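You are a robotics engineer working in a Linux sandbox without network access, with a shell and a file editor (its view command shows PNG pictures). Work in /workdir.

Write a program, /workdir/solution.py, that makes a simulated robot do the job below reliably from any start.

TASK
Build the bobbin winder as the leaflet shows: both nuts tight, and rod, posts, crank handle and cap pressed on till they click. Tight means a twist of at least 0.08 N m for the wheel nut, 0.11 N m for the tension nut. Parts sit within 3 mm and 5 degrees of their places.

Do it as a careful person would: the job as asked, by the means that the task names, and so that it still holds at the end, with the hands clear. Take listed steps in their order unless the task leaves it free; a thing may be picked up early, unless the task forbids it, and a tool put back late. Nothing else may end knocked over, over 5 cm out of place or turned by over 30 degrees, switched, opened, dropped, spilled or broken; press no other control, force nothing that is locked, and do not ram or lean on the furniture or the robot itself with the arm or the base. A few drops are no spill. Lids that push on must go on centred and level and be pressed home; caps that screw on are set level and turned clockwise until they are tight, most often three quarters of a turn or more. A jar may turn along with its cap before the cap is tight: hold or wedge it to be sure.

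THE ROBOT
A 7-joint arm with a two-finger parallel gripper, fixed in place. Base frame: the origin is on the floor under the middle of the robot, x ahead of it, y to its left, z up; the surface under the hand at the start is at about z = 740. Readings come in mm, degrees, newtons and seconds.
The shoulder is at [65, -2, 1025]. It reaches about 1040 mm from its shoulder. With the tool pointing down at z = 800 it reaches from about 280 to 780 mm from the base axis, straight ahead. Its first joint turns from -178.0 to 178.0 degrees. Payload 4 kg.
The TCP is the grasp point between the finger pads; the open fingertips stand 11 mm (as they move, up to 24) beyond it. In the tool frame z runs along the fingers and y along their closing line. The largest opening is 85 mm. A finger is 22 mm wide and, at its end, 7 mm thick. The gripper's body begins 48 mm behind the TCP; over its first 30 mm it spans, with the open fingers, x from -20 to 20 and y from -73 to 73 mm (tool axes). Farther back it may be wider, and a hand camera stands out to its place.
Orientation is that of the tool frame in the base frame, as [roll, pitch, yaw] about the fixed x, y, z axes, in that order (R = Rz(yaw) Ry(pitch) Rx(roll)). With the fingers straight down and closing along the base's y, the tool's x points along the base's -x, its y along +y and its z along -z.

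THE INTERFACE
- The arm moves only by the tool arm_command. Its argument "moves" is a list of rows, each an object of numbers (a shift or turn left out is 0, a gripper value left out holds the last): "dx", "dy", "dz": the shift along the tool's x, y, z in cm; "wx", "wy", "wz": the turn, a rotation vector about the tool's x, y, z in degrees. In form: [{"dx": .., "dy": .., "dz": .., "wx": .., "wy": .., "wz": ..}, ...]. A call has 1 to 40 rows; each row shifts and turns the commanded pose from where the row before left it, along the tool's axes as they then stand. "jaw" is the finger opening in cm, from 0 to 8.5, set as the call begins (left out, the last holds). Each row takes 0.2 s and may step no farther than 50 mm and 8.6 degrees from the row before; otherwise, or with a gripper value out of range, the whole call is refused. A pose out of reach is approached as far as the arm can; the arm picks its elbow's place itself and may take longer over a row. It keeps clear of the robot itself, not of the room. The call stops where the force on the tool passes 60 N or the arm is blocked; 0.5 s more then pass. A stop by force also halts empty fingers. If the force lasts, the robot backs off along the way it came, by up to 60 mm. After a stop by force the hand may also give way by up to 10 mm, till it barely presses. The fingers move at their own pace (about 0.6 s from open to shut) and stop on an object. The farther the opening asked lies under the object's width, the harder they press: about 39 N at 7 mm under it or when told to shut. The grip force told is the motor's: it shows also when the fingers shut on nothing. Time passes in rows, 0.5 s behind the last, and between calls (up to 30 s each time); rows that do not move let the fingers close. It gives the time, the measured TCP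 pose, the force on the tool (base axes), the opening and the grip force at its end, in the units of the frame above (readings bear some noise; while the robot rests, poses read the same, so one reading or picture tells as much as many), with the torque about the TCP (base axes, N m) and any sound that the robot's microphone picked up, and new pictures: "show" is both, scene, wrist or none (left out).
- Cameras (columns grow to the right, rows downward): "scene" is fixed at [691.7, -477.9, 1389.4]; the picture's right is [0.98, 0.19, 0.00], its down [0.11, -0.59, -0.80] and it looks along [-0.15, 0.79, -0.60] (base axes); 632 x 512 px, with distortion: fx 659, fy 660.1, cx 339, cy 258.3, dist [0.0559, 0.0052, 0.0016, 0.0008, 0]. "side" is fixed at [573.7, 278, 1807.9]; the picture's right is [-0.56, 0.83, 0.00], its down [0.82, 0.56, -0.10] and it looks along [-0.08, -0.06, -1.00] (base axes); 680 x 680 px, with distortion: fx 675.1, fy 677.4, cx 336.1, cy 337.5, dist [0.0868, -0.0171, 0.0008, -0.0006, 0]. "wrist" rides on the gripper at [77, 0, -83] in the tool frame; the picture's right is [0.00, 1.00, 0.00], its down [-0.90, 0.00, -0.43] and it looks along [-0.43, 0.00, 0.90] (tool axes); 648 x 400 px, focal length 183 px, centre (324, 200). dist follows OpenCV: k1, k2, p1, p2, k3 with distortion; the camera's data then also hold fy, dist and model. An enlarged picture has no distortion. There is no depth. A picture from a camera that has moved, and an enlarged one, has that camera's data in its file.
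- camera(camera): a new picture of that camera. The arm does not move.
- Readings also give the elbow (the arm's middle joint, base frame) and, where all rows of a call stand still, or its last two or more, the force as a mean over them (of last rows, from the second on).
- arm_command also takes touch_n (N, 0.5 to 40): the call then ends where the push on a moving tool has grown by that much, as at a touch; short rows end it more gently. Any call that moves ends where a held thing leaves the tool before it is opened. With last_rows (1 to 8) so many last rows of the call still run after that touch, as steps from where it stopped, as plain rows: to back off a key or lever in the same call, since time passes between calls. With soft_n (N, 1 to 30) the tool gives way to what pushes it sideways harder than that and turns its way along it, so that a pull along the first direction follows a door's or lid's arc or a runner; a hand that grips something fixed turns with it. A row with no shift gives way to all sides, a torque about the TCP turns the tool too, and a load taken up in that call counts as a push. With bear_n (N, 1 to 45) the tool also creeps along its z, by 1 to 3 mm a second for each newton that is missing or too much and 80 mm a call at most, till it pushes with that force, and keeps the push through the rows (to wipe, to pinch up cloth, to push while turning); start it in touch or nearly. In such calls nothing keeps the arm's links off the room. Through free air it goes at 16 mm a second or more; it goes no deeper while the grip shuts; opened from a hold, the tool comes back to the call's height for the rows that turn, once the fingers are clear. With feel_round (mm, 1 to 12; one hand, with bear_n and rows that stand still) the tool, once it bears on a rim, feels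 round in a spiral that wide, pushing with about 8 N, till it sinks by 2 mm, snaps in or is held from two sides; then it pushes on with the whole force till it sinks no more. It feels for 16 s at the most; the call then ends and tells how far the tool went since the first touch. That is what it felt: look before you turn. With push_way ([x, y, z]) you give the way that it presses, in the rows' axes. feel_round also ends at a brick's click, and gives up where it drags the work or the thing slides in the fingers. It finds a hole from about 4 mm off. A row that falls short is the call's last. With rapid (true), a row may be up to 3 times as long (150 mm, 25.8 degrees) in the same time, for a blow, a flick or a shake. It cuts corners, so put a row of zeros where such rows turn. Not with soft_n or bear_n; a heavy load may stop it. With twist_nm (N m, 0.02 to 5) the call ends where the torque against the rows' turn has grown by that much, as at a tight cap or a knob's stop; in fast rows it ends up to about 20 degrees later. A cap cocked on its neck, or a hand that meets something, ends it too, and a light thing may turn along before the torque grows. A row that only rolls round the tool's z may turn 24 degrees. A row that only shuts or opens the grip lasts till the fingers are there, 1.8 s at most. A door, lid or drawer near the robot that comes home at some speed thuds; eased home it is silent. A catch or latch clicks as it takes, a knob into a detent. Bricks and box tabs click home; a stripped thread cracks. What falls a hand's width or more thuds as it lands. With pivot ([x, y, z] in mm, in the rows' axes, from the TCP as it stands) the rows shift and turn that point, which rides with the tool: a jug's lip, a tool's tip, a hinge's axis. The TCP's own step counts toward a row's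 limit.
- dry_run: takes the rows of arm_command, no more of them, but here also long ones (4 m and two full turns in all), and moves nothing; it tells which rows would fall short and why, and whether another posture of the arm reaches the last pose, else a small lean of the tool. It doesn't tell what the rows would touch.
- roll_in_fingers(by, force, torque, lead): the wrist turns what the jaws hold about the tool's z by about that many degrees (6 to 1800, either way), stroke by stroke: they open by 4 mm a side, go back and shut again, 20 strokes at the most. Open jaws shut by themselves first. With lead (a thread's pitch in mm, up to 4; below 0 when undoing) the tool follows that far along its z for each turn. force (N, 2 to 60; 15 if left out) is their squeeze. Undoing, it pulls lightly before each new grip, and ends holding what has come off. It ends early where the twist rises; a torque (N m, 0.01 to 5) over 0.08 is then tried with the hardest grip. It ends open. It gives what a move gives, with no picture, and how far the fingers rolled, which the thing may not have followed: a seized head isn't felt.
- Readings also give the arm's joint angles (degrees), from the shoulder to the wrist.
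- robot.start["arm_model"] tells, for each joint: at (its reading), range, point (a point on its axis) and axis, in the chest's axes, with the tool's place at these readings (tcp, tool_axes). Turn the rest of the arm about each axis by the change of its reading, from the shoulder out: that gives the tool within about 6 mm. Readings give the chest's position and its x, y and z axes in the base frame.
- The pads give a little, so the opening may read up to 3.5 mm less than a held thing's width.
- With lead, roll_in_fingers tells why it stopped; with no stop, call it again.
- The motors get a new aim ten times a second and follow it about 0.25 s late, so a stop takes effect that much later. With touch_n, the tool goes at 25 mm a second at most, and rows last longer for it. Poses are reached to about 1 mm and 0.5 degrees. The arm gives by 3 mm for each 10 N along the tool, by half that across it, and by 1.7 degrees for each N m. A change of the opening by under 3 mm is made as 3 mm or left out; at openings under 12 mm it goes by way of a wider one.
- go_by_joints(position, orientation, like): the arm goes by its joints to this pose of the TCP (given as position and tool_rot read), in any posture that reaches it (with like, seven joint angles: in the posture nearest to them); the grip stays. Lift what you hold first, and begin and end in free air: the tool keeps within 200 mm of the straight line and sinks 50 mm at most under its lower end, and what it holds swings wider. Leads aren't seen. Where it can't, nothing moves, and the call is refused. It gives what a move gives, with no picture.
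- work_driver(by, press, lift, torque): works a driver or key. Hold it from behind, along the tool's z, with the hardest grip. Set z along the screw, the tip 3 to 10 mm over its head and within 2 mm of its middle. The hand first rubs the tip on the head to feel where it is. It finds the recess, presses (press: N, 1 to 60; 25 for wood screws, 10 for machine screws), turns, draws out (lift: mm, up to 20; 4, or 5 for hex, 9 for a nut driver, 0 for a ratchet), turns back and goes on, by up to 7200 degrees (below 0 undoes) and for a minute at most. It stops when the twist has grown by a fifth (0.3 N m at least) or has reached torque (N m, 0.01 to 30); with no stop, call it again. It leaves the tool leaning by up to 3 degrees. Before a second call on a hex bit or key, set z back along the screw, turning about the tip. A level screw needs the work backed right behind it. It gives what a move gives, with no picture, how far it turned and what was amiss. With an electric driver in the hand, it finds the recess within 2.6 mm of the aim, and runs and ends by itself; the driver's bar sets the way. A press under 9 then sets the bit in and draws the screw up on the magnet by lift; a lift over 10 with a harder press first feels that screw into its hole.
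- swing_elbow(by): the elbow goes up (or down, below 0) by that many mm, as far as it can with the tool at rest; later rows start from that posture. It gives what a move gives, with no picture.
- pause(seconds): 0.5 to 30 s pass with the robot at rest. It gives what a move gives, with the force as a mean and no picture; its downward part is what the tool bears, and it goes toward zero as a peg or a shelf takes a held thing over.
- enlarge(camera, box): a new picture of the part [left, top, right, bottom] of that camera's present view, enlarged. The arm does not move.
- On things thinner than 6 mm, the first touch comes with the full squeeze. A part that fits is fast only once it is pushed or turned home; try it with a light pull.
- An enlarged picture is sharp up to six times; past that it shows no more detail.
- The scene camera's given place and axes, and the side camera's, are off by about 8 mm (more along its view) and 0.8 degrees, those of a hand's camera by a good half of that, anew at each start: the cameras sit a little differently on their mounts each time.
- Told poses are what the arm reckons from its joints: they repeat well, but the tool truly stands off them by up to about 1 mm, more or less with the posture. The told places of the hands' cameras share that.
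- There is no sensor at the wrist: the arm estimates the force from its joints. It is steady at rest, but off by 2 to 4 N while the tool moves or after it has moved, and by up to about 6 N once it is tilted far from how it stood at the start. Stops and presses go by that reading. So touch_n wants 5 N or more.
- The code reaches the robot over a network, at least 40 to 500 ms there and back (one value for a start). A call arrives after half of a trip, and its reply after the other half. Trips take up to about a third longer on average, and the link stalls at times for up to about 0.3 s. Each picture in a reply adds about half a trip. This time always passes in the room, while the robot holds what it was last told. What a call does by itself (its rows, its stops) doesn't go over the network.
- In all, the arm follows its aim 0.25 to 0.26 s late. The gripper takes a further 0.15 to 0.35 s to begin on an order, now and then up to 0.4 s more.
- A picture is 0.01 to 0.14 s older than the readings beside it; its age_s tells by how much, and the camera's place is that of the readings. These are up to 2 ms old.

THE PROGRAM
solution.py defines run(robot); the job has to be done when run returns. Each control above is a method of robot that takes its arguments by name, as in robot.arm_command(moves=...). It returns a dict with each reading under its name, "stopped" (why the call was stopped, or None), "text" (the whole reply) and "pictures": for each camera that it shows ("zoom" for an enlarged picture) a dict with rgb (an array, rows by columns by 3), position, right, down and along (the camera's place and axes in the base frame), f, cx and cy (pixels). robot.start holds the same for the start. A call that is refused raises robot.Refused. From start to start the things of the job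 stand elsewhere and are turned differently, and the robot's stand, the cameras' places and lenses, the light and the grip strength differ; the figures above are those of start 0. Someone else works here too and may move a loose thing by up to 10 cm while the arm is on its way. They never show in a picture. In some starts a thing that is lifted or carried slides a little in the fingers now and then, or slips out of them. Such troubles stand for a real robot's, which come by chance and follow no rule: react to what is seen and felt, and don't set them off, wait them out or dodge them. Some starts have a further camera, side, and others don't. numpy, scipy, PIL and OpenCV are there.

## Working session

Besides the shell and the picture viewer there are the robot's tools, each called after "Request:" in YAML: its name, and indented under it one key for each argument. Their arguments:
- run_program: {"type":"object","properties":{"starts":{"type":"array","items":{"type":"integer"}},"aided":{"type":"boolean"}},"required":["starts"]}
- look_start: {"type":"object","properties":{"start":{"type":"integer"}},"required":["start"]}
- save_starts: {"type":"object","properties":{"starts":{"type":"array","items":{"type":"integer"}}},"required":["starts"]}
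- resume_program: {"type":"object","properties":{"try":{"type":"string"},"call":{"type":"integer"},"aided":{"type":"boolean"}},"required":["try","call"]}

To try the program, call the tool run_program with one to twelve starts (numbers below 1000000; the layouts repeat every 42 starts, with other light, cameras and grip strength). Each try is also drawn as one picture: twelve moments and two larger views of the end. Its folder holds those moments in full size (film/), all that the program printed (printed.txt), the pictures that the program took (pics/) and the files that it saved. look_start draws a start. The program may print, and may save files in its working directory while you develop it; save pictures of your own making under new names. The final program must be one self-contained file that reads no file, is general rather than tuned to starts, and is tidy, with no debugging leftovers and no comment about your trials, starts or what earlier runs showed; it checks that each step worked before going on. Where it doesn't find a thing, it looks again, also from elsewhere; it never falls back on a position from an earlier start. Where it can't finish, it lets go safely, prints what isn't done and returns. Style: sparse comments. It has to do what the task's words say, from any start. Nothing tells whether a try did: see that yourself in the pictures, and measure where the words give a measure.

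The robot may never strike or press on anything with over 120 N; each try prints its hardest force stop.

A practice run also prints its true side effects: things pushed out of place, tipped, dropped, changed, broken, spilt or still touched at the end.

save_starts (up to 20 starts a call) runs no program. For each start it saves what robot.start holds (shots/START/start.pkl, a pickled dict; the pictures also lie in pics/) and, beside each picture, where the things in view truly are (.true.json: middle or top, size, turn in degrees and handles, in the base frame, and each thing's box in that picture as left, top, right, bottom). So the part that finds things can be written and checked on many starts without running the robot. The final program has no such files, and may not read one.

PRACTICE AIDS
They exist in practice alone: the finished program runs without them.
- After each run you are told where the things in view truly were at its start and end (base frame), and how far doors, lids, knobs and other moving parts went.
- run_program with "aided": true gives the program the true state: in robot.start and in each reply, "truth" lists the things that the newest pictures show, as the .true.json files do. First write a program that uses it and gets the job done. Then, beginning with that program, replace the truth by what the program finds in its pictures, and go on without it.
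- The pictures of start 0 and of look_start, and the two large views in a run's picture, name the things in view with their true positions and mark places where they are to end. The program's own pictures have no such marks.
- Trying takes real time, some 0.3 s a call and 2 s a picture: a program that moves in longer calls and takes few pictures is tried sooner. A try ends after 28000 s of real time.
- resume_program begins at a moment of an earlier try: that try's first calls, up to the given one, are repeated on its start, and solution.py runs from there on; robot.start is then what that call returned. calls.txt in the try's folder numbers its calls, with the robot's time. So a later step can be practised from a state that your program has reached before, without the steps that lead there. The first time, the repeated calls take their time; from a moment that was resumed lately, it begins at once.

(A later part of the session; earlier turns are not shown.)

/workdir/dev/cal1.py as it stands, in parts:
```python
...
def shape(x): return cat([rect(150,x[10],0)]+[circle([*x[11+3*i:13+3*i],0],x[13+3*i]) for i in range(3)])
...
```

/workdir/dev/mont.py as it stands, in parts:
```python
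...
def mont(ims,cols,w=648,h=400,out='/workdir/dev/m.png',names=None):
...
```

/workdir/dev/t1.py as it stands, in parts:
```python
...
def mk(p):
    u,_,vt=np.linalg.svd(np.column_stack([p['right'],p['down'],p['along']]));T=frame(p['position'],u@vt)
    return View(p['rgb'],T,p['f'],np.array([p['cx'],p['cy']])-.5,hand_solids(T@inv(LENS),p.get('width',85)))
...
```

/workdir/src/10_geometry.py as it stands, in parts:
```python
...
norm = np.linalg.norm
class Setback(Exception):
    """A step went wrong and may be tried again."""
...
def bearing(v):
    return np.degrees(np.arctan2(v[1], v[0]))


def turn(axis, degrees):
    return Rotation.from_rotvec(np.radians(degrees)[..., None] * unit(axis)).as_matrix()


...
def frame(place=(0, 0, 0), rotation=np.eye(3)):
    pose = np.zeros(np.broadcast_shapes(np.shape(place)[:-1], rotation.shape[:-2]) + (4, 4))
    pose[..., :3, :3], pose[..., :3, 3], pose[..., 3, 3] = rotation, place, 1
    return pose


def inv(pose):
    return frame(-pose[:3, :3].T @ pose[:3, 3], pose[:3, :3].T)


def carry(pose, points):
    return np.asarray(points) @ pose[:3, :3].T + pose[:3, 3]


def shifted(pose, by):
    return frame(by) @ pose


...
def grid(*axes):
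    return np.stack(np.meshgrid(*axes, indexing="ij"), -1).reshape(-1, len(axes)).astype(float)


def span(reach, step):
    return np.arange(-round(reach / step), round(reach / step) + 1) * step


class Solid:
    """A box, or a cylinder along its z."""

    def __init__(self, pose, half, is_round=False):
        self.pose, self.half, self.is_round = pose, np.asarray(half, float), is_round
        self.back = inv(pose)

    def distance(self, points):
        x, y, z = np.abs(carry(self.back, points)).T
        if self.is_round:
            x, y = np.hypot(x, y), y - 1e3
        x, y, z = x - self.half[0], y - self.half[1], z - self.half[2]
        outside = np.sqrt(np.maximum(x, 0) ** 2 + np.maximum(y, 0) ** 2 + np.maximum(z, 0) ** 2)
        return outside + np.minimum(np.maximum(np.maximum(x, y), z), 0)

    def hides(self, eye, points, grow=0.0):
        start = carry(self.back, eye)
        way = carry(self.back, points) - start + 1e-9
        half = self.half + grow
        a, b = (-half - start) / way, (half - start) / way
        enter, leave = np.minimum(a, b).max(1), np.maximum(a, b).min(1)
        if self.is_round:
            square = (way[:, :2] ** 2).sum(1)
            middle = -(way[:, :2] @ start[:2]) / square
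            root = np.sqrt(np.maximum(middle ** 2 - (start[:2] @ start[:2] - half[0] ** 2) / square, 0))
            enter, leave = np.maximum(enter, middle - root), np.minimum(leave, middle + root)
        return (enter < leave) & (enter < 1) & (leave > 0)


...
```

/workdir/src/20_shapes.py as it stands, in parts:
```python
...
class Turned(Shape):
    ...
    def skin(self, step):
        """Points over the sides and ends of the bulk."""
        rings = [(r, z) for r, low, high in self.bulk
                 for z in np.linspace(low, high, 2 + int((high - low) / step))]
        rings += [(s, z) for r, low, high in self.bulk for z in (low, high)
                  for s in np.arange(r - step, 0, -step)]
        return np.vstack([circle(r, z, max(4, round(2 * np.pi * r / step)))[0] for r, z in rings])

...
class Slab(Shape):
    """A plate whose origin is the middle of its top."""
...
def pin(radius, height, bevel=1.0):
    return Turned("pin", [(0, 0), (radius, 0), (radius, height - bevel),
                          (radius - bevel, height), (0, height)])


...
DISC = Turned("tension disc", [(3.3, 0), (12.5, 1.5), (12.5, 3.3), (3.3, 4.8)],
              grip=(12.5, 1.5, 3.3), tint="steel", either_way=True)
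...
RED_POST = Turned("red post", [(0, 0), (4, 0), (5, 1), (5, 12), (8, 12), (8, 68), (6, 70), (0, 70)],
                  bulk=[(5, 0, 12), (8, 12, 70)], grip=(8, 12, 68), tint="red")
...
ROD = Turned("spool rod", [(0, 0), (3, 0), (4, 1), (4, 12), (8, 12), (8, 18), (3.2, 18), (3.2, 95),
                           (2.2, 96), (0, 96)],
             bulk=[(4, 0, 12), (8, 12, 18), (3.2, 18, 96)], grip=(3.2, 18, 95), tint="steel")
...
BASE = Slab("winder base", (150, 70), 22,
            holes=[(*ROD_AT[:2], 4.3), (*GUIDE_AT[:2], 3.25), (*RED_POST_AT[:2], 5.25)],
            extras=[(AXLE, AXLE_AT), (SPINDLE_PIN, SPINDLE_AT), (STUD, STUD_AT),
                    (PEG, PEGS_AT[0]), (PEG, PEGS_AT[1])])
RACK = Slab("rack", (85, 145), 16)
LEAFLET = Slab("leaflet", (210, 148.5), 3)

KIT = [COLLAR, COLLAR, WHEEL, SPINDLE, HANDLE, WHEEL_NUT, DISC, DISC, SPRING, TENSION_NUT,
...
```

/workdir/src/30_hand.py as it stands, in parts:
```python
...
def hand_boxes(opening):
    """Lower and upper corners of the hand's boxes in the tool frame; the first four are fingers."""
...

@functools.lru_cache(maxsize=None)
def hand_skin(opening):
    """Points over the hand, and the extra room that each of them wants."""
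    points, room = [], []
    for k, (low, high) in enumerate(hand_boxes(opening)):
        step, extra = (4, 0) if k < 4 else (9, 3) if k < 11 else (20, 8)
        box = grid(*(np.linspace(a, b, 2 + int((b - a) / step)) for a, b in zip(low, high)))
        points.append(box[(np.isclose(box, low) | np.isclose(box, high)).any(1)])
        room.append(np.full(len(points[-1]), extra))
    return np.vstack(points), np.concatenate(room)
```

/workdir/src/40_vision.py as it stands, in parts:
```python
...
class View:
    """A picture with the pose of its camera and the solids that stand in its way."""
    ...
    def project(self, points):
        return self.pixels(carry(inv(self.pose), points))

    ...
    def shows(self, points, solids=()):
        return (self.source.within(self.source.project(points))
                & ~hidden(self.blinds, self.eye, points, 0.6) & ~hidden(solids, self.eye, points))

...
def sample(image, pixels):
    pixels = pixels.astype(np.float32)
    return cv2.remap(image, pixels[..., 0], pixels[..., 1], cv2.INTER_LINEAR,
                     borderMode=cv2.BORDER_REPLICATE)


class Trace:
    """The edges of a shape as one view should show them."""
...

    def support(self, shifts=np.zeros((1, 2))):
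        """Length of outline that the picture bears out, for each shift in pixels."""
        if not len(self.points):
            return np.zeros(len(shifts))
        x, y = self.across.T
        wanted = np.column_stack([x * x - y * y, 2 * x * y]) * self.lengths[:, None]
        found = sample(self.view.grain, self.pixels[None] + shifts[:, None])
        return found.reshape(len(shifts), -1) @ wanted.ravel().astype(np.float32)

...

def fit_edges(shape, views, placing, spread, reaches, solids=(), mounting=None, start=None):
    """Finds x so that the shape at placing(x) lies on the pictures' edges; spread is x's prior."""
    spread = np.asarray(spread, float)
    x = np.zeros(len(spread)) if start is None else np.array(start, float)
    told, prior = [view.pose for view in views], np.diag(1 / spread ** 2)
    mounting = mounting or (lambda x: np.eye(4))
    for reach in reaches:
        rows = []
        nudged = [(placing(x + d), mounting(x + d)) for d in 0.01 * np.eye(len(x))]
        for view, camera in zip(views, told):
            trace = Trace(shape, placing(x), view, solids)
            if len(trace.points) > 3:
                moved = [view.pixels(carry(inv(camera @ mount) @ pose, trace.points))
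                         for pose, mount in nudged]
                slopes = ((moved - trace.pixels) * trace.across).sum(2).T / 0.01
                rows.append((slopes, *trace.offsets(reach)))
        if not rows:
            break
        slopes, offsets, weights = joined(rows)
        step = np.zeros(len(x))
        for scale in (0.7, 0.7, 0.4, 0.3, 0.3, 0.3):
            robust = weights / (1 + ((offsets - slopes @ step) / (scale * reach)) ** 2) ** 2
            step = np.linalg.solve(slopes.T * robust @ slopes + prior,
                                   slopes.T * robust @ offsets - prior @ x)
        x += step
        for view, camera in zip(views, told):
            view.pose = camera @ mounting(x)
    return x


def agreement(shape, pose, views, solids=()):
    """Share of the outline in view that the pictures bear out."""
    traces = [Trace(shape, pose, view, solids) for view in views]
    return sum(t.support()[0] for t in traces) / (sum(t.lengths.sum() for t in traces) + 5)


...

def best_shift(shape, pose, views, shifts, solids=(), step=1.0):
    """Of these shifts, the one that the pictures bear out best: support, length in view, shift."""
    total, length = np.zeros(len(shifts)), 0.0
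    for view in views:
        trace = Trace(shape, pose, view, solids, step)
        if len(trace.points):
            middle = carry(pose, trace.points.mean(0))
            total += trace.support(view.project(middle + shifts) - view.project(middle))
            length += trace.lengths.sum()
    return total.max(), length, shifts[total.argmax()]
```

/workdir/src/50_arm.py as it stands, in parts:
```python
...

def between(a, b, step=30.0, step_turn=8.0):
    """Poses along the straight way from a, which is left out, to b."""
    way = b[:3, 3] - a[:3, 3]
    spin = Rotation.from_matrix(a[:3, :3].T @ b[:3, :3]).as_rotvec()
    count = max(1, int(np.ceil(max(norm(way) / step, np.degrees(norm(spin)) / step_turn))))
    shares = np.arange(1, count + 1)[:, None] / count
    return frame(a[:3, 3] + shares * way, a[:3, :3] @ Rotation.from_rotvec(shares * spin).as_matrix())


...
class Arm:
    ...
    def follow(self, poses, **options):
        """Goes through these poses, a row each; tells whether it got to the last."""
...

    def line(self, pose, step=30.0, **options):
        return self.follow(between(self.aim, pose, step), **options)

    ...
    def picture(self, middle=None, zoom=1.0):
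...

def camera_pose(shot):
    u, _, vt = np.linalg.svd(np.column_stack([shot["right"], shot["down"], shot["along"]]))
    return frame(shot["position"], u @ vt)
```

View /workdir/dev/m.png

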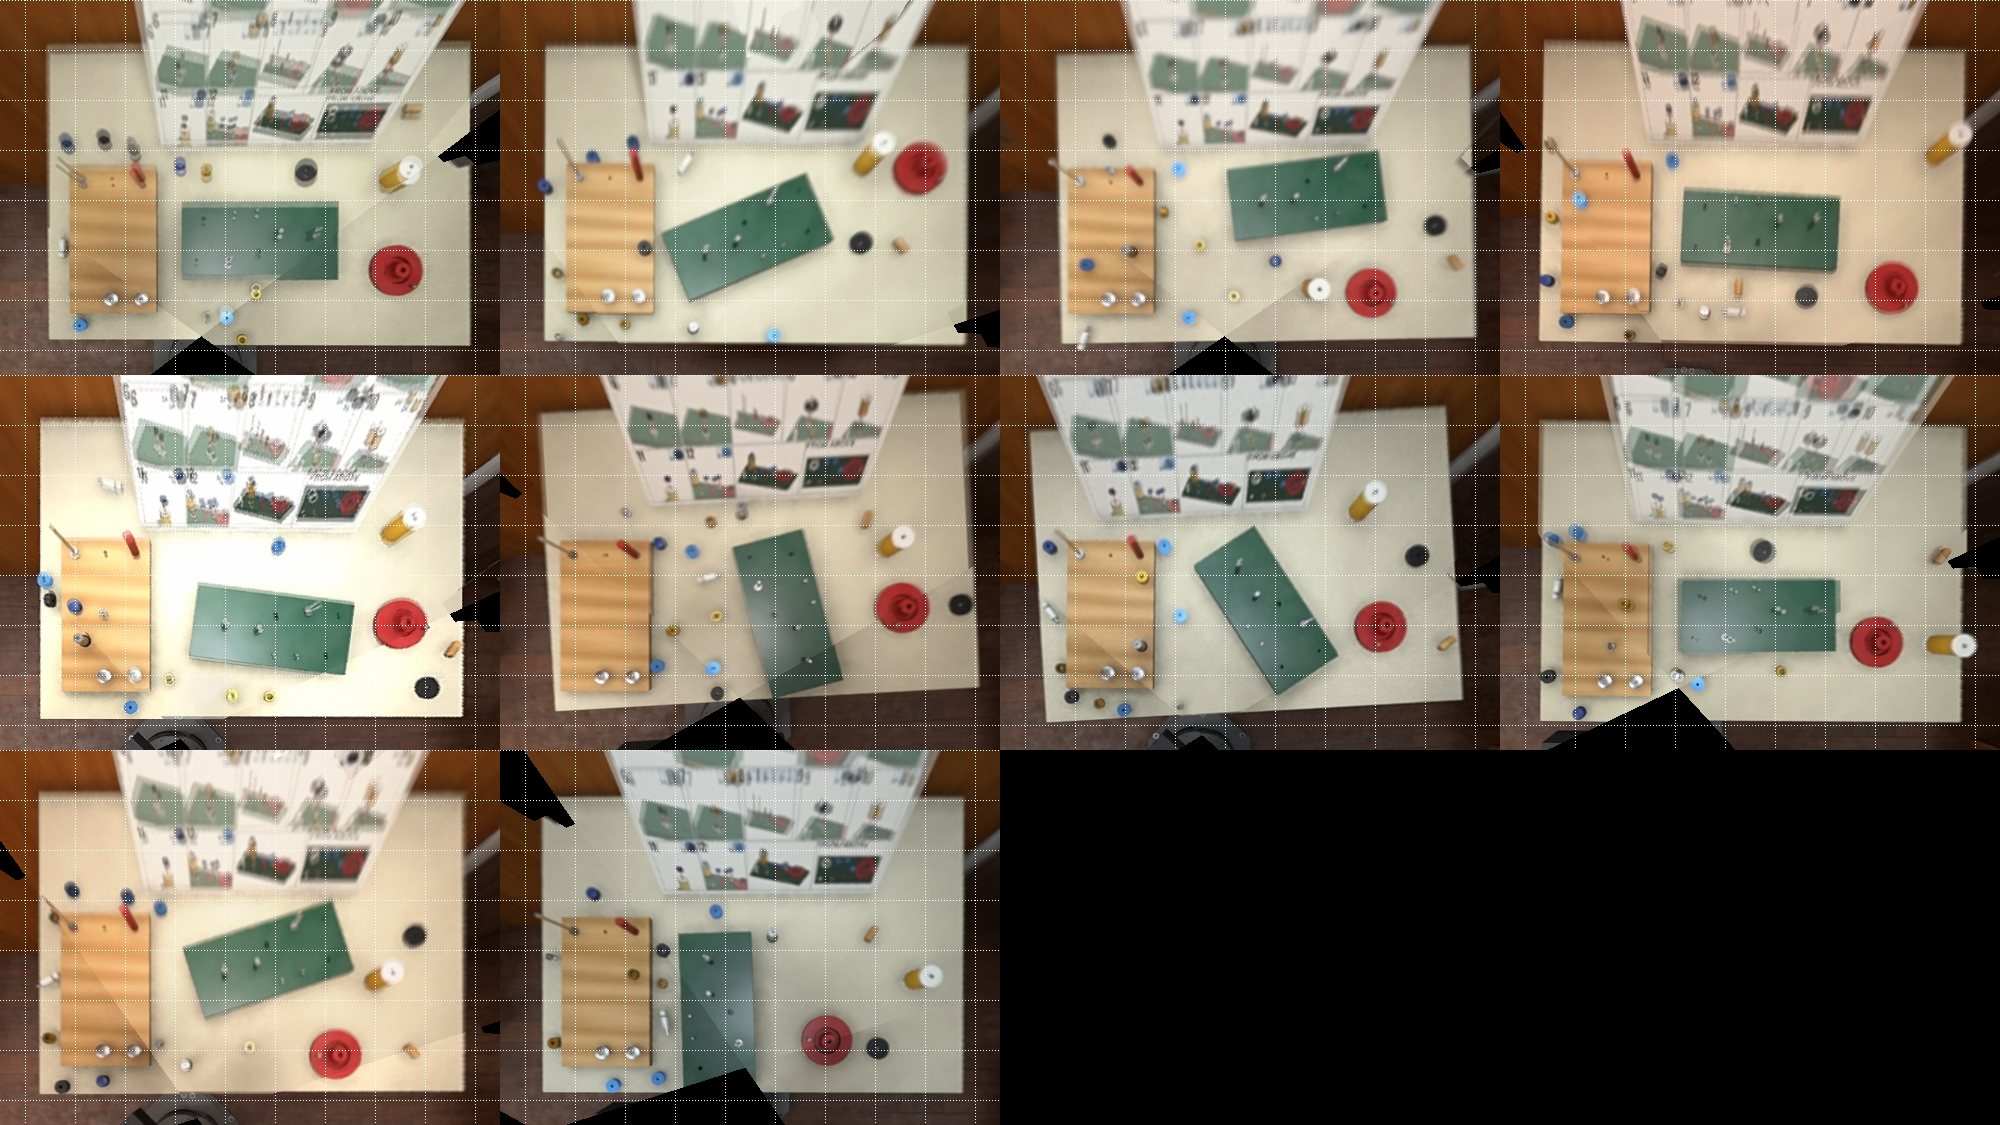

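```bash
cd /workdir && python3 - <<'EOF'
p='src/20_shapes.py';s=open(p).read()
s=s.replace('''RACK = Slab("rack", (85, 145), 16)
LEAFLET = Slab("leaflet", (210, 148.5), 3)
''','''RACK_SLOTS = [(DISC, (0, -116, 8)), (DISC, (58, -116, 8)),
              (ROD, (-58, 116, -12)), (RED_POST, (58, 116, -12))]
RACK = Slab("rack", (85, 145), 16, holes=[(0, 116, 3.3)],
            extras=[(pin(6, 8, 0.1), np.array([x, -116.0, 0])) for x in (0, 58)])
LEAFLET, LEAFLET_SLOPE = Slab("leaflet", (210, 148.5), 3), 64
TABLE, TABLE_HEIGHT = Slab("table", (422, 298), 30), 740.0
''')
s+='''

class Thing:
    def __init__(self, shape, pose):
        self.shape, self.pose = shape, pose

    @property
    def place(self):
        return self.pose[:3, 3]

    @property
    def axis(self):
        return self.pose[:3, 2]

    @property
    def middle(self):
        return self.place + self.axis * self.shape.height / 2

    def solids(self):
        return self.shape.solids(self.pose)

    def inset(self, points):
        """How far points lie within a slab's outline."""
        return (self.shape.half - np.abs(carry(inv(self.pose), points)[..., :2])).min(-1)
'''
open(p,'w').write(s)
p='src/30_hand.py';s=open(p).read()
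s=s[:s.index('@functools.lru_cache')]+'''@functools.lru_cache(maxsize=None)
def hand_skin(opening):
    """For each box of the hand, points over it and the extra room that it wants."""
    pieces = []
    for k, (low, high) in enumerate(hand_boxes(opening)):
        step, extra = (4, 0) if k < 4 else (9, 3) if k < 11 else (20, 10)
        box = grid(*(np.linspace(a, b, 2 + int((b - a) / step)) for a, b in zip(low, high)))
        pieces.append((box[(np.isclose(box, low) | np.isclose(box, high)).any(1)], extra))
    return pieces


class Body:
    """What moves with the tool: the hand at some opening and the thing that it holds."""

    def __init__(self, opening, held=None):
        self.pieces = list(hand_skin(round(opening)))
        if held:
            self.pieces.append((carry(held.pose, held.shape.skin(6)), 0))
        self.centres = np.array([points.mean(0) for points, _ in self.pieces])
        self.radii = np.array([norm(points - points.mean(0), axis=1).max() + extra
                               for points, extra in self.pieces])

    def lowest(self, pose):
        return min(carry(pose, points)[:, 2].min() for points, _ in self.pieces)

    def gap(self, poses, solids, enough):
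        """The least distance to the solids over these poses, told up to enough."""
        poses = np.reshape(poses, (-1, 4, 4))
        turns, places = np.swapaxes(poses[:, :3, :3], 1, 2), poses[:, None, :3, 3]
        centres = (self.centres @ turns + places).reshape(-1, 3)
        for solid in solids:
            near = solid.distance(centres).reshape(len(poses), -1) < self.radii + enough
            for k in np.flatnonzero(near.any(0)):
                points, extra = self.pieces[k]
                points = (points @ turns[near[:, k]] + places[near[:, k]]).reshape(-1, 3)
                enough = min(enough, solid.distance(points).min() - extra)
                if enough < 0:
                    return enough
        return enough
'''
open(p,'w').write(s)
p='src/50_arm.py';s=open(p).read()
s=s.replace('''    def line(self, pose,''','''    def glide(self, poses, **options):
        """Follows poses through free air, where the measured pose tells how the aim has drifted."""
        if not self.follow(poses, **options):
            raise Setback(self.stopped or "a pose was out of reach")
        self.aim = between(self.aim, self.pose, count=3)[0]

    def line(self, pose,''')
s=s.replace('def between(a, b, step=30.0, step_turn=8.0):','def between(a, b, step=30.0, step_turn=8.0, count=1):').replace('count = max(1, int(np.ceil(max(norm(way)','count = max(count, int(np.ceil(max(norm(way)')
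s=s.replace('''

def camera_pose''','''
    def panorama(self, points, zoom=4):
        """The whole picture, pieced together from enlarged ones where it shows these points."""
        whole = self.picture()
        rgb = cv2.resize(whole.rgb, None, fx=zoom, fy=zoom)
        (width, height), tile = self.size, self.size // zoom
        pixels = whole.project(points[whole.shows(points)])
        for column, row in np.unique(pixels // tile, axis=0).astype(int):
            sharp = self.picture((np.array([column, row]) + 0.5) * tile, zoom).rgb
            piece = rgb[row * height:(row + 1) * height, column * width:(column + 1) * width]
            sharp = cv2.resize(sharp, (width, height)).astype(np.float32)
            gain = (cv2.blur(piece.astype(np.float32), (91, 91)) + 2) / (cv2.blur(sharp, (91, 91)) + 2)
            piece[:] = np.clip(sharp * gain + 0.5, 0, 255)
        return View(rgb, whole.pose, zoom * whole.focal, zoom * (whole.centre + 0.5) - 0.5, whole.blinds)


def camera_pose''')
open(p,'w').write(s)
p='src/40_vision.py';s=open(p).read()
s=s.replace('''def fit_edges(shape, views, placing, spread, reaches, solids=(), mounting=None, start=None):''','''def fit_edges(shape, views, placing, spread, reaches, solids=(), mounting=None):''').replace("x = np.zeros(len(spread)) if start is None else np.array(start, float)","x = np.zeros(len(spread))")
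open(p,'w').write(s)
EOF
cat > src/60_room.py <<'EOF'
# ---------------------------------------------------------------- the table and what is on it

class Room:
    def __init__(self):
        self.table = self.base = self.rack = self.leaflet = None
        self.loose, self.built = [], []

    def solids(self, *but):
        things = [self.table, self.base, self.rack, self.leaflet, *self.built, *self.loose]
        solids = [solid for thing in things if thing and thing not in but for solid in thing.solids()]
        if self.table and self.table not in but:
            wall = self.table.pose @ frame((0, TABLE.half[1] + 210, 400))
            solids.append(Solid(wall, (900, 200, 600)))
        return solids

    def floor(self, points):
        """Height of the surface under points."""
        return np.select([self.base.inset(points) > 0, self.rack.inset(points) > 0],
                         [self.base.place[2], self.rack.place[2]], self.table.place[2])

    def move_base(self, pose):
        change = pose @ inv(self.base.pose)
        for thing in (self.base, *self.built):
            thing.pose = change @ thing.pose


def plan_view(view, points, solids=()):
    """Colours at a square array of points, and where the view shows them."""
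    few = points[::3, ::3]
    seen = view.shows(few.reshape(-1, 3), solids).reshape(few.shape[:2])
    seen = ndimage.binary_erosion(seen, np.ones((3, 3)), border_value=1).repeat(3, 0).repeat(3, 1)
    return sample(view.rgb, view.project(points)), seen[:len(points), :points.shape[1]]


def find_slab(shape, views, centre, reach, hue=None, cell=3.0):
    """The level pose near the centre, and at its height, whose outline the views bear out best."""
    steps = span(reach, cell)
    size, mid = len(steps), len(steps) // 2
    points = centre + np.dstack([*np.meshgrid(steps, steps), np.zeros((size, size))])
    layers, count = 0, 0.3
    for view in views:
        rgb, seen = plan_view(view, points)
        tint = np.log(rgb + 12.0) @ (hue or (0, 0, 0))
        tint = np.clip(tint - np.median(tint[seen & (rgb.sum(2) > np.percentile(rgb.sum(2), 70))]), 0, 0.3)
        layers = layers + np.dstack([View(rgb, None, 1, (0, 0)).grain, tint]) * seen[..., None]
        count = count + seen[..., None]
    layers = cv2.GaussianBlur((layers / count).astype(np.float32), (0, 0), 1.0)
    a, b = np.round(shape.half / cell).astype(int)
    found = []
    for yaw in np.arange(0, 180, np.degrees(1.5 / max(a, b))):
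        turned = cv2.warpAffine(layers, cv2.getRotationMatrix2D((mid, mid), yaw, 1), (size, size))
        grain = turned[..., :2] @ turn(Z, 2 * yaw)[:2, 0].astype(np.float32)
        ends, sides = cv2.blur(grain, (1, 2 * b + 1))[b:-b], -cv2.blur(grain, (2 * a + 1, 1))[:, a:-a]
        score = (ends[:, :-2 * a] + ends[:, 2 * a:] + sides[:-2 * b] + sides[2 * b:]
                 + 3 * cv2.blur(turned[..., 2], (2 * a + 1, 2 * b + 1))[b:-b, a:-a])
        row, column = np.unravel_index(score.argmax(), score.shape)
        found.append((score.max(), yaw, steps[column + a], steps[row + b]))
    _, yaw, x, y = max(found)
    return Thing(shape, frame(centre, turn(Z, yaw)) @ frame((x, y, 0)))


def find_leaflet(table, views):
    """The leaflet leans back from the robot, with its foot on the table."""
    shifts = grid(span(260, 4), span(260, 4), [0]) @ table.pose[:3, :3].T
    found = []
    for yaw in span(10, 2):
        pose = (table.pose @ frame(rotation=turn(Z, yaw) @ turn(X, LEAFLET_SLOPE))
                @ frame((0, LEAFLET.half[1], 0)))
        support, _, shift = best_shift(LEAFLET, pose, views, shifts, step=5, exact=True)
        found.append((support, Thing(LEAFLET, shifted(pose, shift))))
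    return max(found, key=lambda pair: pair[0])[1]


def rough_layout(views, centre):
    room = Room()
    room.table = table = find_slab(TABLE, views, centre, 760)
    if table.pose[:3, 1] @ table.place < 0:
        table.pose = table.pose @ HALF_TURN
    room.base = find_slab(BASE, views, table.place + BASE.thickness * Z, 520, hue=(-1, 1, 0))
    room.rack = find_slab(RACK, views, table.place + RACK.thickness * Z, 520, hue=(1, 0, -1))
    room.leaflet = find_leaflet(table, views)
    return room
EOF
python3 - <<'EOF'
p='/workdir/src/40_vision.py';s=open(p).read()
s=s[:s.index('def best_shift')]+'''def best_shift(shape, pose, views, shifts, solids=(), step=1.0, exact=False):
    """Of these shifts, the one that the pictures bear out best: support, length in view, shift."""
    total, length = np.zeros(len(shifts)), 0.0
    for view in views:
        trace = Trace(shape, pose, view, solids, step)
        if len(trace.points):
            points = carry(pose, trace.points if exact else trace.points.mean(0, keepdims=True))
            total += np.concatenate([
                trace.support(view.project(points + some[:, None]) - view.project(points))
                for some in np.array_split(shifts, 1 + len(shifts) // 2000)])
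            length += trace.lengths.sum()
    return total.max(), length, shifts[total.argmax()]
'''
s=s.replace("shifts=np.zeros((1, 2))","shifts=np.zeros((1, 1, 2))").replace("self.pixels[None] + shifts[:, None])","self.pixels + shifts)")
open(p,'w').write(s)
p='/workdir/src/10_geometry.py';s=open(p).read()
s=s.replace('''class Solid:''','''HALF_TURN = frame(rotation=turn(Z, 180))


class Solid:''')
open(p,'w').write(s)
EOF
python3 dev/build.py; cd dev; cat > t2.py <<'EOF'
from prof import *
import time
ims=[]
for i in (1,2,3,4,5,9,11,12,16,18):
    V=[mk(p) for p in pickle.load(open(f'../runs/008_start{i}/pics.pkl','rb'))]
    sc=pickle.load(open(f'../shots/{i}/start.pkl','rb'))['pictures']['scene'];C=camera_pose(sc);c=C[:3,3]+C[:3,2]*(740-C[2,3])/C[2,2]
    t=time.time();R=rough_layout(V,c);L=inv(R.table.pose)
    print(i,'%.1f'%(time.time()-t),carry(L,c)[:2],[('%.2f'%agreement(x.shape,x.pose,V),np.round(carry(L,x.place)[:2]),round(bearing((L@x.pose)[:3,0]))) for x in (R.base,R.rack,R.leaflet)])
    v=V[0];im=cv2.resize(v.rgb[:,:,::-1],None,fx=1,fy=1)
    for x in (R.table,R.base,R.rack,R.leaflet): cv2.polylines(im,[np.round(v.project(carry(x.pose,x.shape.corners))).astype(np.int32)],True,(0,255,0),1)
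    ims.append(im)
mont(ims,3,648,400)
EOF
python3 t2.py
```

```text
1 3.5 [-120.   42.] [('0.11', array([  -3., -102.]), -180), ('0.35', array([-285.,  -97.]), -180), ('0.44', array([ 14., 165.]), 2)]
2 2.9 [ -60. -111.] [('0.29', array([-23., -98.]), -157), ('0.34', array([-286.,  -97.]), 180), ('0.51', array([ -4., 177.]), 0)]
3 3.3 [-78. -15.] [('0.28', array([ 71., -16.]), -173), ('0.34', array([-306.,  -99.]), 180), ('0.51', array([ -2., 169.]), 2)]
4 3.2 [ -18. -126.] [('0.20', array([ 12., -84.]), 178), ('0.32', array([-285., -100.]), -180), ('0.47', array([ -2., 177.]), -2)]
5 2.8 [-93. -87.] [('0.25', array([  31., -126.]), 172), ('0.34', array([-287.,  -97.]), 179), ('0.45', array([ -8., 157.]), 0)]
9 3.3 [-12. -78.] [('0.14', array([  46., -131.]), 102), ('0.43', array([-303., -116.]), 176), ('0.45', array([ 10., 177.]), 2)]
11 3.2 [-66. -75.] [('0.33', array([  31., -103.]), 120), ('0.36', array([-267.,  -92.]), 177), ('0.53', array([-78., 177.]), 2)]
12 3.1 [-108.  -36.] [('0.16', array([  5., -90.]), -179), ('0.34', array([-285.,  -99.]), 180), ('0.44', array([-22., 185.]), -2)]
16 3.1 [ -6. -30.] [('0.32', array([ 29., -41.]), -162), ('0.38', array([-287.,  -97.]), 179), ('0.42', array([ -2., 177.]), -2)]
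18 2.9 [  15. -165.] [('0.31', array([ -66., -134.]), 92), ('0.52', array([-283.,  -96.]), 179), ('0.45', array([ 42., 181.]), 2)]
```

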